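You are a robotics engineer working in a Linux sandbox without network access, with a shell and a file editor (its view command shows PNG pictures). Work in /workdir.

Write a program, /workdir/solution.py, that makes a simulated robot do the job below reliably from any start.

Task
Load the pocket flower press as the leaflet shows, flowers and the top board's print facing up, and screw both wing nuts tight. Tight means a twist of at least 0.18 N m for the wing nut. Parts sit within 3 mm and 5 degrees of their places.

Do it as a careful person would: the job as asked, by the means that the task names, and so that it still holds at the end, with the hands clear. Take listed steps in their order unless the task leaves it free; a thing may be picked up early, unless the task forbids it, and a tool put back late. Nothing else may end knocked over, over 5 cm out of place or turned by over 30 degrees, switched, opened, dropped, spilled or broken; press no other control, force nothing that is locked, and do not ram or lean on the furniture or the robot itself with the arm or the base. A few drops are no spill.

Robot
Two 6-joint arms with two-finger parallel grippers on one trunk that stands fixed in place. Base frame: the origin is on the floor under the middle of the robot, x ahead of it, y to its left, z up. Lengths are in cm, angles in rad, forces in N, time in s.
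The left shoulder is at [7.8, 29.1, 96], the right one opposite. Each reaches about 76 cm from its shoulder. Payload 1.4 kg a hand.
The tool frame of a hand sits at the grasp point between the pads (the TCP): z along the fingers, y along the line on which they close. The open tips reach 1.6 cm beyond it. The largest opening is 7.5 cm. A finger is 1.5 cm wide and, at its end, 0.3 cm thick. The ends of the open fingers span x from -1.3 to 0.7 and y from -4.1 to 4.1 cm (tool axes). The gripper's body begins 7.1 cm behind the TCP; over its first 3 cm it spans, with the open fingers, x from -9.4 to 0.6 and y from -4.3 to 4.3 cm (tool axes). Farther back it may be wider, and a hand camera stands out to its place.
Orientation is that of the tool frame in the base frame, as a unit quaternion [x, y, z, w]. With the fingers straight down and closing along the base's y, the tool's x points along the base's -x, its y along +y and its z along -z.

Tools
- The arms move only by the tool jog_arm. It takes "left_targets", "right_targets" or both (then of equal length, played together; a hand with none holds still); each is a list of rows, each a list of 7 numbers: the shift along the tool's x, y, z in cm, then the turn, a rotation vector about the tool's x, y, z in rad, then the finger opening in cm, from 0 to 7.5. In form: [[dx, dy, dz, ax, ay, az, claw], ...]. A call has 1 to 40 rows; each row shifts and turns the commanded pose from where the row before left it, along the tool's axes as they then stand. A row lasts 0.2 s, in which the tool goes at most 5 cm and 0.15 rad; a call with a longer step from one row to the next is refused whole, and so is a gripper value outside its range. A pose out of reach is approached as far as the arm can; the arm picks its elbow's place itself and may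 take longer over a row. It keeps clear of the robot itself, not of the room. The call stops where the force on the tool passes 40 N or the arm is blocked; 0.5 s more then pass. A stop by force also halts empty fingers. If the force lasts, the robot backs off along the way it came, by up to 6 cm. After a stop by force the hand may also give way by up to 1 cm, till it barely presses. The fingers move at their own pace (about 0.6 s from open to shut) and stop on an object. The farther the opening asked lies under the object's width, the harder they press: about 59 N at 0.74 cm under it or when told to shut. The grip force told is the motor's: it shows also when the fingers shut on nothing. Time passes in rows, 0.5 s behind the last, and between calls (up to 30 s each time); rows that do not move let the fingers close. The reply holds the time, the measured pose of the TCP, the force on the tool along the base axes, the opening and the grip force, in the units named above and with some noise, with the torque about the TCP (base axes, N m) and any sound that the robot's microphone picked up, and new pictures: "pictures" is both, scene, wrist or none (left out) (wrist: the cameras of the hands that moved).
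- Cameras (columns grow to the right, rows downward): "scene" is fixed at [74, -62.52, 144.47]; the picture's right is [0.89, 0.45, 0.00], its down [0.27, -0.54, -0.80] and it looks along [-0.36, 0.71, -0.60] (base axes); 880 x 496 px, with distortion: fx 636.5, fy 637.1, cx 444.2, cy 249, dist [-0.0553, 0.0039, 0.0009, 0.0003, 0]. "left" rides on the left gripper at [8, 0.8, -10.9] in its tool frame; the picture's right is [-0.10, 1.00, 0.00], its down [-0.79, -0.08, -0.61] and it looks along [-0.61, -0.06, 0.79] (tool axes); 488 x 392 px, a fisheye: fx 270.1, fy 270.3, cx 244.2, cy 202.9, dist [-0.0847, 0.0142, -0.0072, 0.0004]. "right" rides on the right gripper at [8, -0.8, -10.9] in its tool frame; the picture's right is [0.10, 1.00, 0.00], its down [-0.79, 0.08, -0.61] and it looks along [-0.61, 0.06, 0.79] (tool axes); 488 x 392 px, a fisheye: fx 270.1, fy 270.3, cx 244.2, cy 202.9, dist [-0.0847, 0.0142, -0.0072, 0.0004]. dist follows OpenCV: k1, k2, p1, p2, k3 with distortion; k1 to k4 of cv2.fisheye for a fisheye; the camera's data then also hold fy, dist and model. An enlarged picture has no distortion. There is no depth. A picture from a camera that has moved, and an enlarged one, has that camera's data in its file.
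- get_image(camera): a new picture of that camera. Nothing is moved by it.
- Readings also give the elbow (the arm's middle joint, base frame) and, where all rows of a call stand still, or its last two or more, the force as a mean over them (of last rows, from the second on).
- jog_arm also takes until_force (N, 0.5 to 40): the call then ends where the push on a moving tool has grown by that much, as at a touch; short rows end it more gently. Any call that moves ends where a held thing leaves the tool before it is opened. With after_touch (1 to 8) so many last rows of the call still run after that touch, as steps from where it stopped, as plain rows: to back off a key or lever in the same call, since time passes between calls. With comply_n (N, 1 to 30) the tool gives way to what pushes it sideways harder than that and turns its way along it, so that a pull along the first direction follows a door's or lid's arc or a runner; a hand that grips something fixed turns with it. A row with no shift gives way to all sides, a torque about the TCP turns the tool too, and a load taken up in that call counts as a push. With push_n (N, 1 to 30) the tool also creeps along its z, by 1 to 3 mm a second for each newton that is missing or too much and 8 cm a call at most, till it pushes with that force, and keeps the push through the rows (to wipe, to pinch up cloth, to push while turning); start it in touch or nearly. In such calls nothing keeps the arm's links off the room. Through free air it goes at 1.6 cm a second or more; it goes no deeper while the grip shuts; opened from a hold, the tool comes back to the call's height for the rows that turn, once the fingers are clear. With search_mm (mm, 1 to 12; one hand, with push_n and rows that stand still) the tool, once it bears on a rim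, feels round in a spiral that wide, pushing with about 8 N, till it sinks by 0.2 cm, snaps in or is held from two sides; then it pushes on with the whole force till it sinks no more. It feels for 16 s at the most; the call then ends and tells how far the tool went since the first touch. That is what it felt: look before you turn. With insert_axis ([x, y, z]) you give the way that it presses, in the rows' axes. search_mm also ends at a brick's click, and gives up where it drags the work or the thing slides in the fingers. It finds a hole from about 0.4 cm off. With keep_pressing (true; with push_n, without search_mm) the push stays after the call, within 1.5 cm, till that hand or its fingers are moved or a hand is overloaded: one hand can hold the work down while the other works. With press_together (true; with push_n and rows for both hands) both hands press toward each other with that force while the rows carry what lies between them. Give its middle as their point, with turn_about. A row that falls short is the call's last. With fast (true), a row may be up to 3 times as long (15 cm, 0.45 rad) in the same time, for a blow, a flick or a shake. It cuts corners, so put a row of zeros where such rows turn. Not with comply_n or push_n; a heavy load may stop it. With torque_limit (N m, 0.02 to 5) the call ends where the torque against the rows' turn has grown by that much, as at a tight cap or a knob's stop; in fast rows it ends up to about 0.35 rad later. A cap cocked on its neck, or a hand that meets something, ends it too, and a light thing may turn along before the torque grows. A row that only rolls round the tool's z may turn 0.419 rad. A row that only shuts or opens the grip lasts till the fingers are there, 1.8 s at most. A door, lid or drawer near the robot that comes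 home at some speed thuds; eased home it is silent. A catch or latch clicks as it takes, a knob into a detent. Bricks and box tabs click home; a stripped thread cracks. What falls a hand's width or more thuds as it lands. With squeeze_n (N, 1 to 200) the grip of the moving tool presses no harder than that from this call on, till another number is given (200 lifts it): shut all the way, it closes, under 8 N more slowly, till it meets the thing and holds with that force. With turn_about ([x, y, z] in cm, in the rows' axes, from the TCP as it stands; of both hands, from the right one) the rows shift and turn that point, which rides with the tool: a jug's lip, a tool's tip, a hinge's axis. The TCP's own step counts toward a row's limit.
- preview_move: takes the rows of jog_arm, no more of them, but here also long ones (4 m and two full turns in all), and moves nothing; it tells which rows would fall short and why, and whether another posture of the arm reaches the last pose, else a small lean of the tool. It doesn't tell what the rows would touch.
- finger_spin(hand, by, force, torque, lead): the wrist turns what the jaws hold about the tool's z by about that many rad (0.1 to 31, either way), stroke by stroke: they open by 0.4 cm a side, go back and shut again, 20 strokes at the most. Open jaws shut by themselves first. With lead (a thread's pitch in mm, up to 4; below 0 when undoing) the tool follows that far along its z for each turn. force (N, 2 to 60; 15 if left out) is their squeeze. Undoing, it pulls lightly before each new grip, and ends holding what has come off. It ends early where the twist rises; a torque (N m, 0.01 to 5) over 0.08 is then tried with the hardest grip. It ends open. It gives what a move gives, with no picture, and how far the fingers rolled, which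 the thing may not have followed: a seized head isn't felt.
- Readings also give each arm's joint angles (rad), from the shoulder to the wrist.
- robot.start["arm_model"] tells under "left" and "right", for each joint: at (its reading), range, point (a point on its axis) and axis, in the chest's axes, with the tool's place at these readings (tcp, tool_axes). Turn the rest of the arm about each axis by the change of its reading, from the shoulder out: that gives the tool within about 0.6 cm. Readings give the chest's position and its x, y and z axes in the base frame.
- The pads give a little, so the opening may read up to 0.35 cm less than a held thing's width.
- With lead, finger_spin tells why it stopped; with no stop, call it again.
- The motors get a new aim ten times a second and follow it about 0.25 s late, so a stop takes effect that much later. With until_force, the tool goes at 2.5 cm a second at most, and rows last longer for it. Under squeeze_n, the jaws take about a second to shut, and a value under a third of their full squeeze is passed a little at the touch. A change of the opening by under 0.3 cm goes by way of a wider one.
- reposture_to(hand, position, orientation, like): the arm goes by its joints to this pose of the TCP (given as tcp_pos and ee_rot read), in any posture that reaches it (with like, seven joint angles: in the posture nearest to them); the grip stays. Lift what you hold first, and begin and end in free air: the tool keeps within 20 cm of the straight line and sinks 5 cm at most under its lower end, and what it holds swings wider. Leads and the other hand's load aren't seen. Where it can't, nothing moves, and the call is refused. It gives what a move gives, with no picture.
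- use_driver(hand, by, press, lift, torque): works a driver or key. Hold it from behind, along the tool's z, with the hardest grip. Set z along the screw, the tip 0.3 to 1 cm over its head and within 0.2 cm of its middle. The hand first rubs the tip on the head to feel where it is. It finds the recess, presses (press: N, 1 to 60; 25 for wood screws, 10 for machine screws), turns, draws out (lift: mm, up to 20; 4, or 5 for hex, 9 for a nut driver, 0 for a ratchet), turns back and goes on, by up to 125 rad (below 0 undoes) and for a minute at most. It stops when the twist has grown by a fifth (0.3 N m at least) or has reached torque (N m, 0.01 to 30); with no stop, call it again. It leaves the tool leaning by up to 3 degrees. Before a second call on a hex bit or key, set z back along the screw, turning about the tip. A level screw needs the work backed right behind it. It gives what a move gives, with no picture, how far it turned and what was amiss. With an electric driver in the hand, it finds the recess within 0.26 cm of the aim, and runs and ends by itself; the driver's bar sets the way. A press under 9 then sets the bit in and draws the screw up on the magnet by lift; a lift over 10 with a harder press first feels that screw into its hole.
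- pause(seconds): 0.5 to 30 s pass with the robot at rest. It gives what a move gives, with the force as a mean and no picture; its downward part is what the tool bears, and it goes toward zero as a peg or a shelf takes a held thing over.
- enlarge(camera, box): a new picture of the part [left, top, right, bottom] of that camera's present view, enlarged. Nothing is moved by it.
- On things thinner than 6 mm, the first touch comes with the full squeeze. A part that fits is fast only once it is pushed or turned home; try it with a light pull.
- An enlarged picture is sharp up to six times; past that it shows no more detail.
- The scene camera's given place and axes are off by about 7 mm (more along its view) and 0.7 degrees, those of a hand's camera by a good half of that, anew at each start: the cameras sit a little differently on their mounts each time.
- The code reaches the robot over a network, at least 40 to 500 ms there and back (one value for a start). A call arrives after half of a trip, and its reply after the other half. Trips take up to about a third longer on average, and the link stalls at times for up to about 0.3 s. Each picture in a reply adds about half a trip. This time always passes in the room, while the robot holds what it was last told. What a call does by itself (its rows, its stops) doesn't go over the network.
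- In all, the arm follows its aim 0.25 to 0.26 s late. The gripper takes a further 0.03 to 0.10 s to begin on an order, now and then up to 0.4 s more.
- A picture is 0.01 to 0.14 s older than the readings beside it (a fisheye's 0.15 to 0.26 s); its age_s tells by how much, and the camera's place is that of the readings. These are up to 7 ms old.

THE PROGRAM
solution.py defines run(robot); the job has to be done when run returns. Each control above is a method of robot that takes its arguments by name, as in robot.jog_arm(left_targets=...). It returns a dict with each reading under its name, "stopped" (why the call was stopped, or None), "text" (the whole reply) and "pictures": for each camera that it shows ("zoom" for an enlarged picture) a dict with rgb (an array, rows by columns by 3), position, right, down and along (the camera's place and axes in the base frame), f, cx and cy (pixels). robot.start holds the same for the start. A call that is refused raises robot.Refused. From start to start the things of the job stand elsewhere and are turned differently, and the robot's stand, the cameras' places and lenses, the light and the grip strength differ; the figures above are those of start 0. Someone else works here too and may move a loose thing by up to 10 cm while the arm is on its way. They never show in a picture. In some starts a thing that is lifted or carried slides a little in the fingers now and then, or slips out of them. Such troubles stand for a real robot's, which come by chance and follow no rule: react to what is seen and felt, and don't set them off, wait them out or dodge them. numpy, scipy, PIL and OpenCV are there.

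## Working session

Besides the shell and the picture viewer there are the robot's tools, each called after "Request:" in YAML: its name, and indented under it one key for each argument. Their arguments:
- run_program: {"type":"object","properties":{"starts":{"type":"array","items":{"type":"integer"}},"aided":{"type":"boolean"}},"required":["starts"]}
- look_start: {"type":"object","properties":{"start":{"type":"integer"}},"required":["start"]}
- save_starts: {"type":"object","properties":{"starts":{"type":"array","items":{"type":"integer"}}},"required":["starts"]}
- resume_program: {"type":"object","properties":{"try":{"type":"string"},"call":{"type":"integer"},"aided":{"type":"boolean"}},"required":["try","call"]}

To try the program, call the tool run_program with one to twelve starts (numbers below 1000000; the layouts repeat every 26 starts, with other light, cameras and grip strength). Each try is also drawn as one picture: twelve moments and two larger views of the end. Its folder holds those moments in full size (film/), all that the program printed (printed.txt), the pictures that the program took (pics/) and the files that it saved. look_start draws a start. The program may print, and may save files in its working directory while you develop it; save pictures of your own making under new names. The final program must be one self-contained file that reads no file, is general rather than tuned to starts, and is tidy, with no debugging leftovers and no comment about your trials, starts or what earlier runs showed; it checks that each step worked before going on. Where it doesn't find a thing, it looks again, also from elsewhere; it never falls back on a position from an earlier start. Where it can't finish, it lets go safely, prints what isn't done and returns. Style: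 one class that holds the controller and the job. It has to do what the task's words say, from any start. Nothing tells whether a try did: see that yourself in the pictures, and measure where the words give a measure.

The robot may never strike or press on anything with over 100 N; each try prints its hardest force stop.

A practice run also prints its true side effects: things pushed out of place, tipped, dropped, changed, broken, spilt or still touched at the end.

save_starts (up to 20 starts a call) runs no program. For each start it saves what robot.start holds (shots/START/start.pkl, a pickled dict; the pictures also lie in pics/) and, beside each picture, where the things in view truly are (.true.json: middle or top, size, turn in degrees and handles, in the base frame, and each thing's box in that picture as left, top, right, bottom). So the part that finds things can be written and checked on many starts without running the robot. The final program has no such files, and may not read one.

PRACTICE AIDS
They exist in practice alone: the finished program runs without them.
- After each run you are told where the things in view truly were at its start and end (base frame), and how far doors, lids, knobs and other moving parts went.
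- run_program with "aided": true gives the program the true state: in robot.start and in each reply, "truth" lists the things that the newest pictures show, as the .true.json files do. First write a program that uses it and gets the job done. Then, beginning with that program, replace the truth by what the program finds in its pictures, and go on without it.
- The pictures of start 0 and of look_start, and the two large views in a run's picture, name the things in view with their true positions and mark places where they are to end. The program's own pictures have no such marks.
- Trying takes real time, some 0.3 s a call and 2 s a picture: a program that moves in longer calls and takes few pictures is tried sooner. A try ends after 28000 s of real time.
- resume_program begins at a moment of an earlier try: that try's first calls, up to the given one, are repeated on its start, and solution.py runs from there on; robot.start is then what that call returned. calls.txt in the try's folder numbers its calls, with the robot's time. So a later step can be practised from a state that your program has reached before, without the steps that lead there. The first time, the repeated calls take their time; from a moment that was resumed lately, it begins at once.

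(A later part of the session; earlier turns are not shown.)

```bash
cd /workdir; cat src/e_find.py src/g_core.py
```

```text
def top_down(view, pose, xs, ys):
    """The picture as it falls on the xy plane of `pose` (rows along y), and where it is valid."""
    points = apply(pose, np.dstack([*np.meshgrid(xs, ys), np.zeros((len(ys), len(xs)))]))
    pixels = project(view, points)
    valid = np.all((pixels > 1) & (pixels < view.size - 2), -1) & ((points - view.pose[:3, 3]) @ view.pose[:3, 2] > 1)
    if view.hidden is not None:
        valid &= sample(view.hidden, pixels) < 0.05
    return tones(np.log(sample(view.image, pixels))), valid


def find_plates(view, middle, radius, length, width, grain=0.2, slack=0.2, count=10):
    """Level poses of plain-bordered rectangles round `middle`, best first, each with its score."""
    axis = np.arange(-radius, radius + grain / 2, grain)
    image, valid = top_down(view, frame(middle), axis, axis)
    valid = cv2.erode(valid.astype(np.float32), np.ones((5, 5)))
    image = cv2.GaussianBlur(image, (0, 0), 0.7)
    gy, gx = np.gradient(image, axis=(0, 1))
    xx, xy, yy = ((a * b).sum(2) for a, b in ((gx, gx), (gx, gy), (gy, gy)))
    usual = cv2.GaussianBlur(np.sqrt(xx + yy) * valid, (0, 0), 4 / grain) / (cv2.GaussianBlur(valid, (0, 0), 4 / grain) + 1e-6)
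    floor = (0.5 * usual) ** 2 + 1e-5
    layers = np.dstack([xx, xy, yy, floor])
    size, cells = len(axis), lambda cm: max(1, int(round(cm / grain)))
    best, best_yaw = np.zeros((size, size), np.float32), np.zeros((size, size), np.float32)

    def pair(edge, busy, span, gap):
        """Scores of two parallel edges that run along the rows, `gap` apart, with plain bands inside them."""
        edge, calm = (cv2.blur(a, (cells(span) | 1, 1)) for a in (edge, 1 - busy))
        calm = cv2.blur(calm, (1, cells(0.4) | 1))
        sides = [cv2.dilate(edge * np.roll(calm, s * cells(0.7), 0), np.ones((2 * cells(slack + 0.01 * gap) + 1, 1))) for s in (1, -1)]
        return np.roll(sides[0], -cells(gap / 2), 0), np.roll(sides[1], cells(gap / 2), 0)

    for yaw in np.radians(np.arange(-90, 90, 3)):
        spin = cv2.getRotationMatrix2D(((size - 1) / 2, (size - 1) / 2), np.degrees(yaw), 1.0)
        xx, xy, yy, floor = cv2.split(cv2.warpAffine(layers, spin, (size, size)))
        shown = cv2.warpAffine(valid, spin, (size, size))
        c, s = np.float32(np.cos(yaw)), np.float32(np.sin(yaw))
        along = c * c * xx + 2 * c * s * xy + s * s * yy
        across, floor = xx + yy - along, floor + 1e-9
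        busy = (xx + yy) / (xx + yy + floor) * shown + 0.4 * (1 - shown)
        blind = 0.3 * (1 - shown)
        sides = pair(across / (across + 3 * along + floor) * shown + blind, busy, length - 1.5, width)
        ends = pair((along / (along + 3 * across + floor) * shown + blind).T.copy(), busy.T.copy(), width - 1.2, length)
        score = np.maximum(sides[0] * sides[1], 0) ** 0.3 * np.maximum(ends[0] * ends[1], 0).T ** 0.2
        score = cv2.warpAffine(score, spin, (size, size), flags=cv2.WARP_INVERSE_MAP | cv2.INTER_LINEAR)
        score = cv2.blur(score, (2 * cells(slack) + 1,) * 2)
        best_yaw[score > best] = yaw
        best = np.maximum(best, score)
    x, y = np.meshgrid(axis, axis)
    best[np.hypot(x, y) > radius - length / 2] = 0
    found = []
    while len(found) < count and best.max() > 0:
        at = np.unravel_index(best.argmax(), best.shape)
        yaw = best_yaw[at]
        found.append(Record(pose=level(middle + np.array([x[at], y[at], 0]), yaw), score=float(best[at])))
        dx, dy = x - x[at], y - y[at]
        best[(np.abs(dx * np.cos(yaw) + dy * np.sin(yaw)) < length / 2) & (np.abs(dy * np.cos(yaw) - dx * np.sin(yaw)) < width * 0.75)] = 0
    return found


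def print_shares(view, pose):
    """How much of a plate's face is greener or yellower than its own border, and how dark the board's leaves show."""
    xs, ys = np.arange(-5.4, 5.5, 0.1), np.arange(-2.3, 2.31, 0.1)
    patch, valid = top_down(view, pose, xs, ys)
    rim = np.abs(ys) > 2.05
    valid = valid[~rim] & valid[rim].all(0)
    if valid.mean() < 0.3:
        return None
    border = ndimage.median_filter(np.median(patch[rim], 0), (11, 1), mode="nearest")
    light, red, yellow = (patch[~rim] - border)[valid].T
    x, y = (np.abs(a[valid]) for a in np.meshgrid(xs, ys[~rim]))
    leaf, bare = (np.any([np.hypot(x - a, y - b) < 0.25 for a, b in spots], 0) for spots in (LEAF_SPOTS, BARE_SPOTS))
    leaves = np.percentile(light[bare], 40) - np.percentile(light[leaf], 60) if leaf.any() and bare.any() else 0.0
    return Record(green=np.mean((red < -0.2) & (light < -0.1)), yellow=np.mean((yellow > 0.7) & (red > 0)), leaves=leaves,
                  plain=np.mean((np.abs(red) < 0.15) & (np.abs(yellow) < 0.2)), border=np.median(border, 0))


def plate_shape(kind):
    return press_shape if kind == "press" else (lambda eye: card_shape(eye, THICKNESS[kind]))


def face_kind(view, pose):
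    """Which print a plate's face bears; "plain" for bare wood or card."""
    face = print_shares(view, pose)
    if face is None:
        return None
    if face.green > 0.22:
        return "fern"
    if face.yellow > 0.05 and face.border[2] < 0.25:
        return "daisy"
    if face.border[2] > 0.12:
        return "board" if face.leaves > 0.2 else "plain" if face.plain > 0.88 else None
    return None


def marks_seen(fit):
    """The share of a fit's holes or bolts that lies on edges."""
    marks = fit.outline[:, 10] > 1 if fit.quality else np.zeros(0, bool)
    return fit.near[marks].mean() if marks.any() else 0.0


def identify(view, guess, spread):
    """Name and place the plate that lies about at `guess`, or return None."""
    fits = {kind: fit_shape(view, plate_shape(kind), guess, spread, (10, 4, 3)) for kind in ("press", "vent", "board")}
    best = max(fits, key=lambda kind: fits[kind].quality + 0.3 * marks_seen(fits[kind]))
    face = face_kind(view, fits[best].pose)
    kind = ("press" if best == "press" else "vent") if face == "plain" else face
    fit = fits.get(kind, fits["vent"])
    if kind is None or marks_seen(fit) < 0.6 or fit.quality < (0.55 if kind == "vent" else 0.42):
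        return None
    return Record(kind=kind, pose=fit.pose, merit=(fit.quality + marks_seen(fit)) * min(1.0, 0.5 + fit.shown))


def match_shape(view, shape, middle, radius, turns, grain=0.06):
    """Poses round `middle` at which a small shape, turned in one of the given ways, lies on edges; with their scores."""
    span = int(2.8 / grain)
    axis = np.arange(-int(radius / grain) - span, int(radius / grain) + span + 1) * grain
    image, valid = top_down(view, frame(middle), axis, axis)
    gy, gx = np.gradient(cv2.GaussianBlur(image, (0, 0), 1.0), axis=(0, 1))
    xx, xy, yy = ((a * b).sum(2) for a, b in ((gx, gx), (gx, gy), (gy, gy)))
    scale = cv2.erode(valid.astype(np.float32), np.ones((5, 5))) / (xx + yy + 0.025 ** 2)
    fields = [cv2.GaussianBlur(field * scale, (0, 0), 0.7) for field in (xx - yy, 2 * xy)]
    eye, scores = view.pose[:3, 3] - middle, []
    for rotation in turns:
        outline = moved(shape(eye @ rotation), frame(rotation=rotation))
        spots, ahead = ((eye + (points - eye) * eye[2] / (eye[2] - points[:, 2:]))[:, :2]
                        for points in (outline[:, :3], outline[:, :3] + 0.01 * outline[:, 3:6]))
        angle = 2 * np.arctan2(*(ahead - spots).T[::-1])
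        cells = np.clip(np.round(spots / grain).astype(int) + span, 0, 2 * span)
        score = 0.0
        for field, wanted in zip(fields, (-np.cos(angle), -np.sin(angle))):
            kernel = np.zeros((2 * span + 1,) * 2, np.float32)
            np.add.at(kernel, (cells[:, 1], cells[:, 0]), wanted * outline[:, 10] / outline[:, 10].sum())
            score = score + cv2.filter2D(field, -1, kernel)
        scores.append(score[span:-span, span:-span])
    best, which = np.max(scores, 0), np.argmax(scores, 0)
    rows, columns = np.nonzero((best == cv2.dilate(best, np.ones((21, 21)))) & (best > 0.3))
    return [Record(pose=frame(middle + [axis[span + column], axis[span + row], 0], turns[which[row, column]]), score=best[row, column])
            for row, column in zip(rows, columns)]


def find_parts(view, kind, middle, radius, tile=4.0):
    """The upright washers or nuts that a picture shows round a point, best first."""
    steps = np.arange(-np.ceil(radius / tile / 2 - 0.5), np.ceil(radius / tile / 2 - 0.5) + 1) * 2 * tile
    middles = [middle + [x, y, 0] for x in steps for y in steps if np.hypot(x, y) < radius + tile]
    matches = [match for at in middles for match in match_shape(view, PARTS[kind].shape, at, tile, PARTS[kind].turns)]
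    found = []
    for match in sorted(matches, key=lambda match: -match.score)[:8]:
        fit = fit_shape(view, PARTS[kind].shape, match.pose, [0.8, 0.8, 1.2, 0.02, 0.02, 0.15], (8, 4, 3))
        new = all(np.linalg.norm((fit.pose - other.pose)[:2, 3]) > 1 for other in found)
        if new and fit.quality + match.score > 1.12 and fit.shown > 0.7:
            found.append(Record(kind=kind, pose=fit.pose, merit=fit.quality + match.score))
    return sorted(found, key=lambda part: -part.merit)


FRICTION = np.array([4.5, 14.0, 10.0, 6.0, 8.0, 6.5]) / 1000    # rad by which each joint trails its command
PLAY = 0.0031                                                   # rad of slack between the first motor and the arm
OPEN = 7.5
CARRY = 86.0                                                    # tool height that clears everything on the table
CARD_SQUEEZE, PART_SQUEEZE, HOLD_SQUEEZE = 8.0, 30.0, 20.0
NUT_OPEN = 5.5
LEAD, NEARLY_DOWN = 0.1, 0.05                                   # the thread's pitch; the gap under a nut that calls for care
TIGHT, VERY_TIGHT = 0.36, 0.56                                  # N m as read, of which up to 0.1 is the wrist's friction
PINCH = np.array([0.1, 0.0, 1.15])                              # where the pads hold a small part, in tool axes


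class Unfinished(Exception):
    """A step of the job that could not be done."""


class Slipped(Exception):
    """What a hand carried has left its fingers."""


class FlowerPress:
    """Drives both arms and loads the press."""

    def __init__(self, robot):
        self.robot = robot
        self.left, self.right = self.arms = [self.make_arm(robot.start, side) for side in ("left", "right")]
        self.seen, self.loose = [], []
        self.press = None
        self.top = np.eye(4)
        self.washers = set()
        self.wings = {}
        self.home = None
        self.parts_near = self.polar(self.right, 0.33, 49, TABLE)

    @property
    def stack(self):
        return self.top[2, 3]

    # ---- arm state -------------------------------------------------------------------------------------------

    @staticmethod
    def make_arm(start, side):
        arm = arm_geometry(start["arm_model"][side], np.array(start["chest position"]))
        arm.side, arm.hub = side, arm.points[0] * [1, 1, 0]
        arm.read, arm.swivel, arm.aim = arm.at.copy(), arm.at[0], arm.at.copy()
        arm.opening = arm.width = min(start[side + "_width"], OPEN)
        arm.camera = make_view(start["pictures"][side])
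        arm.given_mount = arm.mount = inverse(arm.tool) @ arm.camera.pose
        arm.offsets, arm.zoom, arm.calibrated, arm.held = np.zeros(6), 1.0, False, None
        return arm

    @staticmethod
    def linked(arm):
        """The motors' readings, with the first joint where its slack has left it."""
        return np.r_[arm.swivel, arm.read[1:]]

    def tool(self, arm):
        """Where the tool truly is."""
        return forward(arm, self.linked(arm) + arm.offsets)

    @staticmethod
    def aimed(arm):
        return forward(arm, arm.aim + arm.offsets)

    @staticmethod
    def margin(arm, pose):
        """How far the joints stay from their limits at a true tool pose; negative if it is out of reach."""
        joints, margin = joints_for(arm, pose)
        return min(margin, joints_for(arm, forward(arm, joints - arm.offsets))[1])

    @staticmethod
    def note_joints(arm, joints):
        arm.read = joints
        arm.swivel = np.clip(arm.swivel, joints[0] - PLAY, joints[0] + PLAY)

    def note_readings(self, reply):
        weights = np.r_[[80.0] * 3, [800.0] * 3]
        for arm in self.arms:
            joints = np.array(reply[arm.side + "_joint angles"])[JOINTS]
            pose, jacobian = forward(arm, joints, True)
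            told = frame(reply[arm.side + "_tcp_pos"], Rotation.from_quat(reply[arm.side + "_ee_rot"]).as_matrix())
            rows = jacobian * weights[:, None]
            finer = np.linalg.solve(rows.T @ rows + np.eye(6) * 1700 ** 2, rows.T @ (difference(told, pose) * weights))
            self.note_joints(arm, joints + finer)
            arm.width, arm.twist = reply[arm.side + "_width"], reply[arm.side + "_torque"][2]

    # ---- motion ----------------------------------------------------------------------------------------------

    @staticmethod
    def rows_between(arm, start, aim):
        """The fewest rows that lead from one joint aim to the next, each as its aim and its step."""
        for count in itertools.count(1):
            aims = np.linspace(start, aim, count + 1)
            poses = [forward(arm, joints) for joints in aims]
            steps = [step_between(*pair) for pair in zip(poses, poses[1:])]
            if all(np.linalg.norm(step[:3]) < 4.8 and np.linalg.norm(step[3:]) < 0.146 for step in steps):
                return list(zip(aims[1:], steps))

    def jog(self, arm, aims, openings=None, **options):
        """Send joint aims (as the motors read them), one a row. Returns False if the robot stopped early."""
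        openings = np.clip(np.broadcast_to(arm.opening if openings is None else openings, len(aims)), 0, OPEN)
        plan, start = [], arm.aim
        for aim, opening in zip(aims, openings):
            plan += [(*row, float(opening)) for row in self.rows_between(arm, start, aim)]
            start = aim
        for first in range(0, len(plan), 40):
            rows = []
            for aim, step, opening in plan[first:first + 40]:
                rows.append([*step.tolist(), opening])
                arm.swivel = np.clip(arm.swivel, aim[0] - PLAY - FRICTION[0], aim[0] + PLAY + FRICTION[0])
                arm.aim, arm.opening = aim, opening
            reply = self.robot.jog_arm(**{arm.side + "_targets": rows}, **options)
            self.note_readings(reply)
            stopped = reply["stopped"] or "out of reach" in reply["text"]
            if stopped:
                arm.aim = arm.read.copy()
            if arm.held and arm.opening == 0 and (arm.width < arm.held.width - 0.6 or "left the tool" in reply["text"]):
                raise Slipped()
            if stopped:
                return False
        return True

    @staticmethod
    def led(start, path):
        """Aims that lead each joint along a path by its friction."""
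        aims, lead = [], np.zeros(6)
        for before, joints in zip([start] + path, path):
            lead = np.clip(lead + (joints - before) / 0.004, -1, 1)
            aims.append(joints + lead * FRICTION)
< truncated lines 285-340 >
...cos(angle), radius * np.sin(angle), twist * np.sin(0.62 * angle)]
            path.append(arm.read + sink * min(1.25 * row / rows, 1.0) + np.r_[0, 0, 0, sway * size])
        self.follow(arm, path)

    def settle(self, arm, goal, point=(0, 0, 0), tolerance=(0.05, 0.15, 0.02, 0.005), tries=10):
        """Nudge the joints until a point of the tool is at its goal.

        `tolerance` is sideways and upward (cm), then of tilt and heading (rad). The wrist takes the small errors.
        """
        scale = np.array(tolerance)[[0, 0, 1, 2, 2, 3]]
        effort, drift, point = np.ones(6), np.zeros(6), frame(point)
        for _ in range(tries):
            pose, jacobian = self.jacobian_at(arm, point[:3, 3])
            error = difference(goal @ point, pose @ point) / scale
            if np.abs(error).max() < 1:
                return True
            weights = np.where(np.abs(error) < 0.7, [2, 2, 0.3, 0.3, 0.3, 1], [2, 2, 1, 1, 1, 1])
            rows = jacobian / scale[:, None] * weights[:, None]
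            change = np.linalg.solve(rows.T @ rows + np.diag([60, 20, 20, 10, 10, 10]) ** 2, rows.T @ (error * weights))
            active = np.abs(change) > [0.004, 0.003, 0.004, 0.0008, 0.0008, 0.002]
            rows = rows * active
            change = np.linalg.solve(rows.T @ rows + np.eye(6) * 25, rows.T @ (error * weights))
            if np.abs(change).max() > 0.2:
                return False
            before, end = arm.read, arm.read + change
            if active[0]:
                end[0] = arm.swivel + change[0] + PLAY * np.sign(change[0])
            push = end + np.sign(change) * FRICTION * effort * active
            if not self.jog(arm, [push - drift, push - drift, end - drift]):
                return False
            drift[1:4] += np.where(np.abs(arm.read - end) > 0.007, 0.8 * (arm.read - end), 0.0)[1:4]
            done = (arm.read - before)[active] / (end - before)[active]
            effort[active] *= np.where(done < 0.4, 1.3, np.where(done > 1.6, 0.7, 1.0))
        return False

    def grip(self, arm, opening, squeeze=None):
        options = {} if squeeze is None else {"squeeze_n": squeeze}
        self.jog(arm, [arm.aim] * 3, opening, **options)

    @staticmethod
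    def bearing(arm, point):
        """Direction and distance of a point from the arm's upright axis."""
        way = np.asarray(point)[:2] - arm.hub[:2]
        return np.arctan2(way[1], way[0]), np.hypot(*way)

    @staticmethod
    def polar(arm, bearing, distance, height):
        return arm.hub + [distance * np.cos(bearing), distance * np.sin(bearing), height]

    def leaning(self, arm, position, heading, pitch=0.0, roll=0.0):
        """The most upright hand pose at a position that the arm reaches, or None."""
        for lean in np.arange(pitch, np.radians(56), 0.04):
            pose = hand_pose(position, heading, lean, roll)
            if self.margin(arm, pose) > 0.08:
                return pose
        return None

    def within_reach(self, arm, pose):
        """The pose, drawn toward the arm's axis as far as needed to reach it."""
        inward = unit((arm.hub - pose[:3, 3]) * [1, 1, 0])
        for step in np.arange(0, 25, 0.5):
            if self.margin(arm, shifted(pose, inward * step)) > 0.03:
                return shifted(pose, inward * step)
        return pose

    def travel(self, arm, goal, opening=None):
        """Go to a pose over the things on the table; a wide swing is made with the arm drawn in."""
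        def raised(pose):
            return self.within_reach(arm, shifted(pose, UP * max(0.0, CARRY - pose[2, 3])))

        start = self.aimed(arm)
        if np.linalg.norm((goal - start)[:2, 3]) < 2.0:
            return self.move(arm, goal, opening=opening)
        (first, near), (last, far) = self.bearing(arm, start[:3, 3]), self.bearing(arm, goal[:3, 3])
        stops = [raised(start)] if start[2, 3] < CARRY - 0.5 else []
        if abs(last - first) > 0.35:
            halfway = forward(arm, (arm.aim + joints_for(arm, goal)[0]) / 2)
            distance = max(min(near, far) - 16 * min(abs(last - first), 0.7), 27.0)
            stops.append(self.within_reach(arm, frame(self.polar(arm, (first + last) / 2, distance, max(CARRY + 1, halfway[2, 3])), halfway[:3, :3])))
        stops += [raised(goal), goal] if goal[2, 3] < CARRY - 0.5 else [goal]
        return self.move(arm, *stops, opening=opening) and self.trim(arm)

    def park(self, arm):
        bearing = 0.3 if arm is self.left else -0.7
        self.travel(arm, hand_pose(self.polar(arm, bearing, 25, 96), bearing))

    # ---- seeing ----------------------------------------------------------------------------------------------

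    def posed(self, arm, view):
        """Give a hand's picture the place and focal length that the calibration now tells."""
        view.tool = forward(arm, view.joints + arm.offsets)
        view.pose, view.focal = view.tool @ arm.mount, view.given_focal * arm.zoom
        return view

    def look(self, arm, points=None, mask_load=True):
        """A picture from the hand's camera, enlarged round the points, with the hand and its load masked."""
        area = None
        if points is not None:
            camera = Record(**{**vars(arm.camera), "pose": self.tool(arm) @ arm.mount})
            pixels = np.clip(project(camera, points), 0, camera.size)
            middle, half = (pixels.min(0) + pixels.max(0)) / 2, max(np.ptp(pixels, axis=0).max() / 2, 42)
            area = [*np.maximum(middle - half, 0).tolist(), *np.minimum(middle + half, camera.size).tolist()]
        reply = self.robot.enlarge(camera=arm.side, box=area) if area else self.robot.get_image(camera=arm.side)
        view = make_view(reply["pictures"]["zoom" if area else arm.side])
        self.note_joints(arm, joints_for(arm, view.pose @ inverse(arm.given_mount))[0])
        view.joints, view.given_focal, view.opening = self.linked(arm), view.focal, arm.width
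        self.posed(arm, view)
        for body in hand_bodies(arm.width, 0.12 if arm.calibrated else 0.3):
            cover(view, apply(view.tool, body))
        if arm.held and mask_load:
            self.mask_load(arm, view)
        return view

    @staticmethod
    def mask_load(arm, view):
        for body in arm.held.bodies:
            cover(view, apply(view.tool @ arm.held.pose, body))

    @staticmethod
    def fit_fingers(arm, view):
        bare = Record(**{**vars(view), "pose": np.eye(4), "hidden": None})
        return fit_shape(bare, lambda eye: finger_shape(view.opening), inverse(arm.mount), [0.5] * 3 + [0.001] * 3, (16, 5, 3))

    @staticmethod
    def plates_in(view, middle, radius, rough=False, height=2.1):
        """Every plate of the kit that a picture shows round a point, about so high over the table."""
        spread = [0.6, 0.4, 0.6, 0.06, 0.06, 0.05] if rough else [0.5, 0.4, 0.5, 0.015, 0.015, 0.04]
        middle = np.r_[middle[:2], TABLE + height]
        candidates = find_plates(view, middle, radius, LENGTH, WIDTH, slack=0.3 if rough else 0.2, count=9)
        found = (identify(view, candidate.pose, spread) for candidate in candidates if candidate.score > 0.22)
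        return [plate for plate in found if plate]

    def remember(self, plates):
        for plate in sorted(plates, key=lambda plate: -plate.merit):
            if all(np.linalg.norm((plate.pose - other.pose)[:2, 3]) > 4.0 for other in self.seen):
                self.seen.append(plate)

    def lookout(self, arm, bearing, pitch=0.3):
        """A wide picture of the table from above, with the arm drawn in."""
        self.travel(arm, hand_pose(self.polar(arm, bearing, 33, 98), bearing, pitch))
        return self.look(arm)

    # ---- calibration -----------------------------------------------------------------------------------------

    def adjust(self, arm, fingers, sightings, target, spread):
        """Solve for joint offsets, camera mount, focal length and the target's level pose from matched edges."""
        def equations(fit, noise):
            weights = np.sqrt(fit.near * fit.outline[:, 10]) / noise
            basis, triangle = np.linalg.qr(fit.slopes * weights[:, None])
            return triangle, basis.T @ (fit.miss * weights)

        def residuals(x):
            mount, place = nudged(arm.given_mount, x[6:12]), target @ level([x[13], x[14], 0], x[15])
            parts = [x / prior]
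            for (triangle, miss), fit in finger_terms:
                parts.append(triangle @ np.r_[step_between(fit.pose, inverse(mount)), x[12] - np.log(fit.zoom)] - miss)
            for (triangle, miss), whiten, view, fit in sight_terms:
                seen = inverse(forward(arm, view.joints + x[:6]) @ mount) @ place
                parts.append(whiten @ (triangle @ np.r_[step_between(fit.relative, seen), x[12] - np.log(fit.zoom)] - miss))
            return np.concatenate(parts)

        prior = np.r_[[0.03] * 5, 0.06, 0.4, 0.4, 0.6, [0.007] * 3, 0.015, spread]
        finger_terms, sight_terms = [(equations(fit, 1.0), fit) for fit in fingers], []
        for view, fit in sightings:
            triangle, miss = equations(fit, 1.5)
            pose, jacobian = forward(arm, view.joints + arm.offsets, True)
            jacobian[:3] += np.cross(jacobian[3:].T, fit.pose[:3, 3] - pose[:3, 3]).T
            wobble = triangle[:, :6] @ np.kron(np.eye(2), fit.pose[:3, :3].T) @ jacobian * 0.001
            whiten = np.linalg.inv(np.linalg.cholesky(np.eye(7) + wobble @ wobble.T))
            sight_terms.append(((triangle, miss), whiten, view, fit))
        start = np.r_[arm.offsets, step_between(arm.given_mount, arm.mount), np.log(arm.zoom), 0, 0, 0]
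        result = least_squares(residuals, start, x_scale=prior, loss="soft_l1", f_scale=2.0, max_nfev=15)
        x = result.x
        arm.offsets, arm.mount, arm.zoom = x[:6], nudged(arm.given_mount, x[6:12]), np.exp(x[12])
        misfit = np.sqrt(np.mean(result.fun[16 + 7 * len(fingers):].reshape(-1, 7) ** 2, 1))
        return target @ level([x[13], x[14], 0], x[15]), misfit

    def viewpoint(self, arm, target, swing, pitch, roll, distance, sight=(-0.33, 0, 1)):
        """A hand pose from which the target shows along `sight` (tool axes), or None if the arm can't get there."""
        heading = self.bearing(arm, target)[0] + swing
        for lean in np.arange(pitch, 0.7, 0.05):
            pose = hand_pose((0, 0, 0), heading, lean, roll)
            pose[:3, 3] = target - apply(pose, np.array([8.0, 0, -11]) + distance * unit(np.array(sight)))
            pose[2, 3] = max(pose[2, 3], CARRY)
            if self.margin(arm, pose) > 0.1:
                return pose
        return None

    def press_outline(self, eye):
        return press_shape(eye, self.top, washers=self.washers)

    def sight_press(self, view, guess, spread, rough):
        """Fit the press near a guess; a rough guess is first improved by looking for its rectangle."""
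        guesses = [guess]
        if rough:
            plates = find_plates(view, guess[:3, 3] + UP * self.stack, 15, LENGTH, WIDTH, 0.15, 0.35, 2)
            guesses = [level(plate.pose[:3, 3] - UP * self.stack, yaw_of(guess) + wrap(yaw_of(plate.pose) - yaw_of(guess), np.pi))
                       for plate in plates] + guesses
        fits = [fit_shape(view, self.press_outline, guess, spread, (24, 10, 4) if rough else (14, 6, 4)) for guess in guesses]
        fit = max(fits, key=lambda fit: fit.quality + marks_seen(fit))
        return fit if fit.quality > 0.45 and fit.quality + marks_seen(fit) > 1.05 else None

    def calibrate(self, arm):
        """Find the arm's joint offsets and its camera's true mount and lens from views of the press and the fingers."""
        def stamped(view, fit):
            fit.zoom, fit.relative = arm.zoom, inverse(view.pose) @ fit.pose
            return fit

        known = any(other.calibrated for other in self.arms)
        target = level(np.r_[self.press[:2, 3], TABLE + BASE_TOP], yaw_of(self.press))
        spread = [0.2, 0.2, 0.02] if known else [3.0, 3.0, 0.2]
        place, sightings, fingers = target, [], []
        for swing, pitch, roll, distance in ((0, 0.1, 0, 27), (0, 0.5, 0, 30), (-0.9, 0.2, 0.2, 24), (-0.4, 0.1, -0.25, 23),
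                                             (0.1, 0.25, 0.25, 22), (0.7, 0.15, -0.1, 25), (0.3, 0.3, 0.1, 26), (0, 0, 0, 22)):
            mirror = 1 if arm is self.left else -1
            pose = self.viewpoint(arm, place[:3, 3], swing * mirror, pitch, roll * mirror, distance)
            if pose is None:
                continue
            self.travel(arm, pose, OPEN)
            if not fingers:
                view = self.look(arm, apply(self.tool(arm), box((0.7,), (-6.5, 6.5), (2, -5))))
                fingers = [stamped(view, fit) for fit in [self.fit_fingers(arm, view)] if fit.quality > 0.6]
            rough = len(sightings) < 3
            margin = 4.0 if not sightings else 1.5
            view = self.look(arm, apply(place, box((-8 - margin, 8 + margin), (-3 - margin, 3 + margin), (0, 3))))
            fit = self.sight_press(view, place, [0.6] * 3 + [0.05] * 3 if rough else [0.4] * 3 + [0.02] * 3, rough)
            if fit:
                sightings.append((view, stamped(view, fit)))
                place, misfit = self.adjust(arm, fingers, sightings, target, spread)
        for _ in range(2):
            views = [self.posed(arm, view) for view, _ in sightings]
            fits = [self.sight_press(view, place, [0.1] * 3 + [0.003] * 3, False) for view in views]
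            sightings = [(view, stamped(view, fit)) for view, fit in zip(views, fits) if fit]
            if len(sightings) < 5 or not fingers:
                return False
            place, misfit = self.adjust(arm, fingers, sightings, target, spread)
        self.press, arm.calibrated = place, np.sum(misfit < 2.5) >= 5
        return arm.calibrated

    def calibrate_right(self):
        for _ in range(3):
            self.park(self.left)
            done = self.calibrate(self.right)
            self.park(self.right)
            if done:
                return
            self.locate_press(self.left)
        raise Unfinished("the right hand's camera could not be set by the press")

    def survey(self):
        """Find the press, calibrate both arms on it and note where the plates lie."""
        arm, views = self.left, []
        self.park(self.right)
        for bearing in (-0.55, -0.8, -0.25, 0.1):
            views.append(self.lookout(arm, bearing))
            plates = self.plates_in(views[-1], self.polar(arm, bearing, 45, 0), 34, rough=True)
            for press in sorted((plate for plate in plates if plate.kind == "press"), key=lambda plate: -plate.merit):
                self.press = press.pose
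                if self.calibrate(arm):
                    self.remember(self.plates_in(self.posed(arm, views[-1]), self.polar(arm, bearing, 48, 0), 38))
                    return self.calibrate_right()
        raise Unfinished("the base of the press was not found")
```

```bash
cd /workdir; sed -n 125,190p src/g_core.py; cat src/h_cards.py
```

```text
    def led(start, path):
        """Aims that lead each joint along a path by its friction."""
        aims, lead = [], np.zeros(6)
        for before, joints in zip([start] + path, path):
            lead = np.clip(lead + (joints - before) / 0.004, -1, 1)
            aims.append(joints + lead * FRICTION)
        return aims

    def follow(self, arm, path, openings=None):
        """Take the joints along a path and ease off at the end."""
        aims = self.led(arm.read, path)
        if np.ndim(openings):
            openings = [*openings, openings[-1], openings[-1]]
        return self.jog(arm, aims + [aims[-1], path[-1]], openings)

    @staticmethod
    def trim(arm):
        """At rest in free air the command lies within friction of the readings; draw the record of it that way."""
        arm.aim = arm.aim - 0.6 * np.clip(arm.aim - arm.read, -2 * FRICTION, 2 * FRICTION)
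        return True

    @staticmethod
    def line_to(arm, start, goal, pace=1.0):
        """Joint aims that take the tool along a straight line, starting and ending gently."""
        end = joints_for(arm, goal)[0] - arm.offsets
        first, last = forward(arm, start), forward(arm, end)
        way = difference(last, first)
        size = max(np.linalg.norm(way[:3]) / 2.5, np.linalg.norm(way[3:]) / 0.08, np.abs(end - start).max() / 0.085)
        shares = np.linspace(0, 1, int(np.ceil(size / pace + 0.5)) + 1)[1:]
        aims = []
        for share in shares ** 2 * (3 - 2 * shares):
            rough = start + (end - start) * share
            joints, margin = joints_for(arm, frame(first[:3, 3] + way[:3] * share, forward(arm, rough)[:3, :3]))
            aims.append(joints if margin > 0 else rough)
        return aims

    def move(self, arm, *goals, opening=None, pace=1.0):
        """Go through true tool poses in straight lines."""
        path = [arm.read]
        for goal in goals:
            path += self.line_to(arm, path[-1], goal, pace)
        return self.follow(arm, path[1:], opening)

    @staticmethod
    def wound(arm, pose, axis, angle):
        """The joint aim for a tool pose turned clockwise about the upright through a point."""
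        return joints_for(arm, level(axis, -angle) @ frame(-axis) @ pose)[0] - arm.offsets

    def jacobian_at(self, arm, point):
        """The true tool pose, and how the joints shift a point of the tool and turn it."""
        pose, jacobian = forward(arm, self.linked(arm) + arm.offsets, True)
        jacobian[:3] += np.cross(jacobian[3:].T, apply(pose, point) - pose[:3, 3]).T
        return pose, jacobian

    def feel_down(self, arm, point, depth, radius, twist=0.0, rows=26):
        """Sink while the wrist circles a point of the tool, so that a hole there finds the bolt under it."""
        pose, jacobian = self.jacobian_at(arm, point)
        sink = joints_for(arm, shifted(pose, -UP * depth))[0] - joints_for(arm, pose)[0]
        wrist, path = np.linalg.inv(jacobian[[0, 1, 5]][:, 3:]), []
        for row in range(1, rows + 1):
            size, angle = min(row / (0.6 * rows), 1.0, (rows - row) / 2), row * 1.1
            sway = wrist @ [radius * np.cos(angle), radius * np.sin(angle), twist * np.sin(0.62 * angle)]
            path.append(arm.read + sink * min(1.25 * row / rows, 1.0) + np.r_[0, 0, 0, sway * size])
        self.follow(arm, path)

    def settle(self, arm, goal, point=(0, 0, 0), tolerance=(0.05, 0.15, 0.02, 0.005), tries=10):

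    # ---- keeping track of the press --------------------------------------------------------------------------

    def facing(self, arm, pose):
        """The same plate pose with its x pointing away from the arm."""
        away = np.cos(yaw_of(pose) - self.bearing(arm, pose[:3, 3])[0]) >= 0
        return pose if away else pose @ level((0, 0, 0), np.pi)

    def press_box(self, margin):
        return apply(self.press, box((-8 - margin, 8 + margin), (-2.6 - margin, 2.6 + margin), (-1, BOLT_HEIGHT)))

    def over_press(self, pose, radius):
        return np.linalg.norm((pose - self.press)[:2, 3]) < radius

    def note_press(self, pose):
        yaw = yaw_of(self.press)
        self.press = level(np.r_[pose[:2, 3], TABLE + BASE_TOP], yaw + wrap(yaw_of(pose) - yaw, np.pi))

    def check_press(self, view):
        """Fit the press at its known place in a picture that shows all of it."""
        fit = self.sight_press(view, self.press, [0.4, 0.4, 0.1, 0.003, 0.003, 0.04], False)
        fit = fit or self.sight_press(view, self.press, [0.8, 0.8, 0.15, 0.005, 0.005, 0.06], True)
        if fit is None or fit.shown < 0.7:
            return False
        self.note_press(fit.pose)
        return True

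    def locate_press(self, arm, skip=0):
        """Look at the press from above, and for it if it isn't where it stood. Returns the picture that shows it."""
        for swing, distance in ((0, 24), (-0.4, 30), (0.4, 30), (0, 34), (-0.7, 26), (0.7, 26))[skip:]:
            sight = (-0.2, 0.55 * np.sign(arm.hub[1]), 1) if arm.held else (-0.33, 0, 1)
            pose = self.viewpoint(arm, self.press[:3, 3], swing, 0.1, 0, distance, sight)
            if pose is None:
                continue
            self.travel(arm, pose)
            for _ in range(2):
                view = self.look(arm, self.press_box(1.5))
                if self.check_press(view):
                    return view
                wide = self.look(arm)
                plates = find_plates(wide, self.press[:3, 3] + UP * self.stack, 26, LENGTH, WIDTH, count=8)
                fits = [self.sight_press(wide, shifted(plate.pose, -UP * self.stack), [0.5, 0.4, 0.15, 0.005, 0.005, 0.04], False)
                        for plate in plates if plate.score > 0.2]
                fits = [fit for fit in fits if fit and fit.shown > 0.8 and (marks_seen(fit) > 0.6 or self.washers)]
                if not fits:
                    break
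                self.note_press(max(fits, key=lambda fit: fit.quality + marks_seen(fit)).pose)
        raise Unfinished("the press was lost from sight")

    # ---- cards and top board ---------------------------------------------------------------------------------

    def search(self, kind):
        """Look over the table until a plate of this kind shows."""
        bearings = (0.25, -0.1, -0.5, -0.85, 0.55) if kind in ("daisy", "board") else (-0.55, -0.8, -0.3, 0.1, -1.05)
        for pitch in (0.3, 0.55, 0.05):
            for bearing in bearings:
                view = self.lookout(self.left, bearing, pitch)
                for height in (2.1, 0.6):
                    plates = self.plates_in(view, self.polar(self.left, bearing, 40 + 25 * pitch, 0), 38, pitch != 0.3, height)
                    self.remember(plate for plate in plates if plate.kind == kind or not self.over_press(plate.pose, 3))
                    if any(plate.kind == kind for plate in self.seen):
                        return
        raise Unfinished(f"the {kind} was not found")

    @staticmethod
    def holding(spot, pitch, depth, heading=0.0, roll=0.0):
        """The tool pose that has a spot between the pads and the shorter fingertip `depth` below it."""
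        pose = hand_pose((0, 0, 0), heading, pitch, roll)
        along = 1.6 - (depth - 0.62 * np.sin(pitch)) / np.cos(pitch)
        return shifted(pose, spot - apply(pose, (0, 0, along)))

    def plan_card_grip(self, arm, card, thickness, fallen):
        """The plainest way to take a card: the pose to come down in, the pose to close in and the card's pose then.

        Far cards are taken near their end with a leaning hand. One that lies far across the arm's line is turned on
        its rest as the fingers close, which keeps the wrist over the way that the arm came by.
        """
        bearing, distance = self.bearing(arm, card[:3, 3])
        across = wrap(bearing - yaw_of(card))
        side, press, best = np.sign(across), self.facing(arm, self.press), None
        depth = thickness / 2 + (-0.03 if self.over_press(card, 4) else 0.15) if fallen else 0.6 + thickness / 8
        for pitch, roll, slant, back in itertools.product(np.radians(range(9, 56, 3)), (0, 0.1, 0.19), (0, 0.26, 0.47), (2.5, 4, 5.5, 6.3, 7)):
            stray = max(0.0, abs(across) - slant - 0.35) * (distance > 55)
            cost = np.degrees(pitch + 2 * max(0.0, pitch - 0.65) + 1.5 * roll + 0.9 * slant + 4 * stray) + 2.0 * back
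            if (roll and fallen) or back > 7.3 - 2 * slant or (best and cost > best.cost):
                continue
            spot, dip = np.array([-back, 0, -thickness / 2]), depth + 0.45 * WIDTH * np.sin(roll)
            turned = card @ level((0, 0, 0), side * slant)
            first = card @ self.holding(spot, pitch, dip, side * slant, side * roll)
            last = turned @ self.holding(spot, pitch, dip, 0, side * roll)
            at_pick = min(self.margin(arm, first), self.margin(arm, shifted(first, UP * 2)) + 0.04)
            at_press = min(self.margin(arm, shifted(press @ inverse(turned) @ last, UP * height)) for height in (0, 5))
            cost += 60 * max(0.0, 0.3 - at_pick) + 100 * max(0.0, 0.15 - at_pick) + 30 * max(0.0, 0.7 - at_press)
            if min(at_pick, at_press) > 0.05 and (best is None or cost < best.cost):
                best = Record(cost=cost, first=first, last=last, card=turned, slant=slant)
        return best

    def sight_card(self, arm, kind, guess):
        """The pose of a card that lies near `guess`, level or aslant, or None; and whether it showed closely."""
        def merit(fit):
            return fit.quality + marks_seen(fit)

        view = self.look(arm, apply(guess, box((-10, 10), (-4.5, 4.5), (0, -1))))
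        spread = [0.7, 0.5, 0.5, 0.025, 0.025, 0.04]
        fit = fit_shape(view, plate_shape(kind), guess, spread, (36, 16, 6, 4))
        if merit(fit) < 1.5:
            plates = find_plates(view, np.r_[guess[:2, 3], TABLE + 1.6], 13, LENGTH, WIDTH, 0.15, 0.45, 2)
            aslant = [fit_shape(view, plate_shape(kind), start @ frame(rotation=turn(np.array([roll, 0, 0]))),
                               [1.0, 0.6, 1.0, 0.15, 0.08, 0.06], (30, 14, 6, 4))
                      for start in [plate.pose for plate in plates] + [guess] for roll in (-0.3, 0, 0.3)]
            aslant = max(aslant, key=merit)
            flat = fit_shape(view, plate_shape(kind), level(aslant.pose[:3, 3], yaw_of(aslant.pose)), spread, (16, 6, 4))
            fit = aslant if merit(aslant) > max(merit(fit), merit(flat)) + 0.15 else max(fit, flat, key=merit)
        if fit.quality > 0.45 and marks_seen(fit) > 0.6 and face_kind(view, fit.pose) in (FACES[kind], None):
            return fit.pose, True
        wide = self.look(arm)
        poses = [plate.pose for height in (2.1, 0.6) for plate in self.plates_in(wide, guess[:3, 3], 22, height=height) if plate.kind == kind]
        return min(poses, key=lambda pose: np.linalg.norm((pose - guess)[:2, 3]), default=None), False

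    def resting(self, card, thickness):
        """A measured pose put right by what the card can lie on, and whether the card is off its rest."""
        if card[2, 2] < 0.998:
            return shifted(card, UP * max(0.0, TABLE + thickness - card[2, 3])), True
        on_table = card[2, 3] - thickness < TABLE + REST_HEIGHT / 2
        return level(np.r_[card[:2, 3], TABLE + thickness if on_table else card[2, 3]], yaw_of(card)), on_table or self.over_press(card, 4)

    def let_go(self, arm, opening=OPEN):
        """Open the fingers and lift the hand clear."""
        arm.held = None
        self.grip(arm, opening)
        here = self.tool(arm)
        self.move(arm, self.within_reach(arm, shifted(here, UP * 2)), self.within_reach(arm, shifted(here, UP * max(CARRY + 1 - here[2, 3], 2.5))))

    def put_back(self, arm):
        """Return what the hand may still hold to where it was taken."""
        goal, middle = arm.held.origin @ inverse(arm.held.pose), arm.held.pose[:3, 3]
        self.travel(arm, self.within_reach(arm, shifted(goal, UP * 1.2)))
        self.settle(arm, shifted(goal, UP * 1.2), middle, (0.06, 0.2, 0.03, 0.03), 6)
        self.feel_down(arm, middle, 1.3, 0.1, rows=16)

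    def take_card(self, arm, kind):
        """Grip a card across its width and lift it. Returns whether the fingers closed on it."""
        if not any(plate.kind == kind for plate in self.seen):
            self.search(kind)
        plate = max((plate for plate in self.seen if plate.kind == kind), key=lambda plate: plate.merit)
        self.seen = [other for other in self.seen if other is not plate]
        card, steady, thickness = plate.pose, False, THICKNESS[kind]
        for _ in range(5):
            card, fallen = self.resting(self.facing(arm, card), thickness)
            grip = self.plan_card_grip(arm, card, thickness, fallen)
            if grip is None:
                raise Unfinished(f"the {kind} lies out of reach")
            if steady:
                break
            self.travel(arm, self.within_reach(arm, shifted(grip.first, UP * 6)), OPEN)
            guess, (card, closely) = card, self.sight_card(arm, kind, card)
            if card is None:
                return False
            steady = closely and np.linalg.norm((card - guess)[:2, 3]) < 2.0
        self.move(arm, shifted(grip.first, UP * 2), opening=WIDTH + 1.5 if fallen and not grip.slant else OPEN)
        self.settle(arm, shifted(grip.first, UP * 2), tolerance=(0.2, 0.5, 0.02, 0.015), tries=3)
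        self.move(arm, grip.first, pace=0.5)
        self.settle(arm, grip.first, tolerance=(0.25, 0.15, 0.02, 0.02), tries=5)
        if grip.slant:
            path = self.line_to(arm, arm.read, grip.last, 0.3)
            self.follow(arm, path, np.linspace(OPEN, WIDTH + 1.0, len(path)))
            self.settle(arm, grip.last, tolerance=(0.25, 0.15, 0.02, 0.02), tries=3)
        self.grip(arm, 0.0, CARD_SQUEEZE)
        if not WIDTH - 0.4 < arm.width < WIDTH + 0.08:
            self.let_go(arm)
            self.seen.append(Record(kind=kind, pose=grip.card, merit=9.0))
            return False
        arm.held = Record(kind=kind, pose=inverse(self.tool(arm)) @ grip.card, origin=grip.card, width=WIDTH,
                          bodies=[box((-8.1, 8.1), (-2.7, 2.7), (0.05, -thickness - 0.05))])
        self.move(arm, shifted(grip.last, UP * 1.5), self.within_reach(arm, shifted(grip.last, UP * 6)), pace=0.7)
        return True

    def see_card(self, arm, also=()):
        """Measure how the card lies in the fingers. Returns the picture with the card masked, or None if it's gone."""
        held = arm.held
        view = self.look(arm, np.vstack([apply(self.tool(arm) @ held.pose, held.bodies[0] * 1.12), *also]), mask_load=False)
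        for spread, reaches in (([0.3, 0.2, 0.3, 0.03, 0.05, 0.02], (20, 6, 4)), ([0.8, 0.3, 0.8, 0.06, 0.2, 0.08], (80, 40, 12, 4))):
            fit = fit_shape(view, plate_shape(held.kind), view.tool @ held.pose, spread, reaches)
            if arm.width > WIDTH - 0.6 and fit.quality > 0.5 and fit.quality + marks_seen(fit) > 0.95:
                held.pose = inverse(view.tool) @ fit.pose
                self.mask_load(arm, view)
                return view
        return None

    def lower_card(self, arm, goal, press):
        """Bring the card down over the bolts; `goal` is the tool's pose as they just meet. Returns whether it went on."""
        middle = arm.held.pose[:3, 3]
        self.move(arm, shifted(goal, UP * 0.45), pace=0.5)
        self.settle(arm, shifted(goal, UP * 0.35), middle, (0.06, 0.15, 0.015, 0.005), tries=7)
        self.feel_down(arm, middle, apply(self.tool(arm), middle)[2] - apply(goal, middle)[2] + 1.1, 0.13, 0.008)
        if self.see_card(arm) is None:
            return False
        holes = apply(inverse(press) @ self.tool(arm) @ arm.held.pose, box((-HOLE_X, HOLE_X), (0,), (-THICKNESS[arm.held.kind],)))
        return holes[:, 2].max() < BOLT_HEIGHT - 0.35

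    def thread_card(self, arm):
        """Pass the held card over both bolts and lower it onto the stack. Returns False if that could not be done."""
        thickness = THICKNESS[arm.held.kind]

        def tool_for(height, ahead=0.0):
            return press @ frame((ahead, 0, height + thickness)) @ inverse(arm.held.pose)

        for _ in range(6):
            press = self.press = self.facing(arm, self.press)
            eye = apply(inverse(arm.held.pose), arm.mount[:3, 3])
            hidden_from = -8 + (-8 - eye[0]) * (BOLT_HEIGHT + 1.3 - self.stack) / (eye[2] + thickness)
            self.travel(arm, self.within_reach(arm, tool_for(BOLT_HEIGHT + 1.3, np.clip(-3.5 - hidden_from, 0, 4.5))))
            view = self.see_card(arm, [self.press_box(0.8)])
            if view is None:
                return False
            fit = fit_shape(view, self.press_outline, press, [0.2, 0.2, 0.15, 0.008, 0.008, 0.005], (16, 6, 4))
            if fit.quality < 0.5 or np.abs(step_between(press, fit.pose)[[0, 1, 5]] / [0.4, 0.4, 0.017]).max() > 1:
                self.move(arm, self.within_reach(arm, tool_for(BOLT_HEIGHT + 4.0)))
                self.locate_press(arm)
                continue
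            press = fit.pose
            if self.lower_card(arm, tool_for(BOLT_HEIGHT), press):
                tips = apply(inverse(arm.held.pose), box((-0.6, 0.65), (-WIDTH / 2, WIDTH / 2), (1.6,)))
                self.move(arm, tool_for(min(self.stack + max(0.1 - thickness - tips[:, 2].min(), 0.2), BOLT_HEIGHT - 0.4)), pace=0.3)
                return True
            self.move(arm, shifted(self.tool(arm), UP * 2.5), pace=0.5)
        return False

    def layer_is_on(self, arm, kind):
        """Whether a card of this kind now lies flat on the stack; if so, it is the stack's new top."""
        def outline(eye):
            return card_shape(eye, THICKNESS[kind], ())

        below, self.top = self.top, frame(UP * (self.stack + THICKNESS[kind]))
        for attempt in range(3):
            view = None if attempt else self.look(arm, self.press_box(1.5))
            if view is None or not self.check_press(view):
                view = self.locate_press(arm, attempt)
            base = fit_shape(view, lambda eye: press_shape(eye, self.top, lid=False), self.press, [0.1, 0.1, 0.1, 0.006, 0.006, 0.006], (6, 4))
            card = fit_shape(view, outline, base.pose @ self.top, [0.2, 0.2, 0.3, 0.02, 0.03, 0.02], (12, 4))
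            ends = apply(inverse(base.pose) @ card.pose, box((-8, 8), (0,), (0,)))
            if np.abs(ends[:, 2] - self.stack).max() < 0.5 and card.quality > 0.5 and face_kind(view, card.pose) == FACES[kind]:
                card = fit_shape(view, outline, base.pose @ self.top, [0.08, 0.08, 0.01, 0.001, 0.001, 0.008], (6, 4))
                lie = inverse(base.pose) @ card.pose
                self.note_press(base.pose)
                self.top = level(np.r_[lie[:2, 3], self.stack], yaw_of(lie))
                return True
        self.top = below
        return False

    def lay(self, kind):
        arm = self.left
        for _ in range(9):
            try:
                if not self.take_card(arm, kind):
                    continue
                if self.see_card(arm) is None or not self.thread_card(arm):
                    self.put_back(arm)
            except Slipped:
                pass
            left_at = self.tool(arm) @ arm.held.pose
            self.let_go(arm)
            if self.over_press(left_at, 6) and self.layer_is_on(arm, kind):
                return
            self.seen.append(Record(kind=kind, pose=level(np.r_[left_at[:2, 3], TABLE + 2.0], yaw_of(left_at)), merit=9.0))
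        raise Unfinished(f"the {kind} could not be laid")
```

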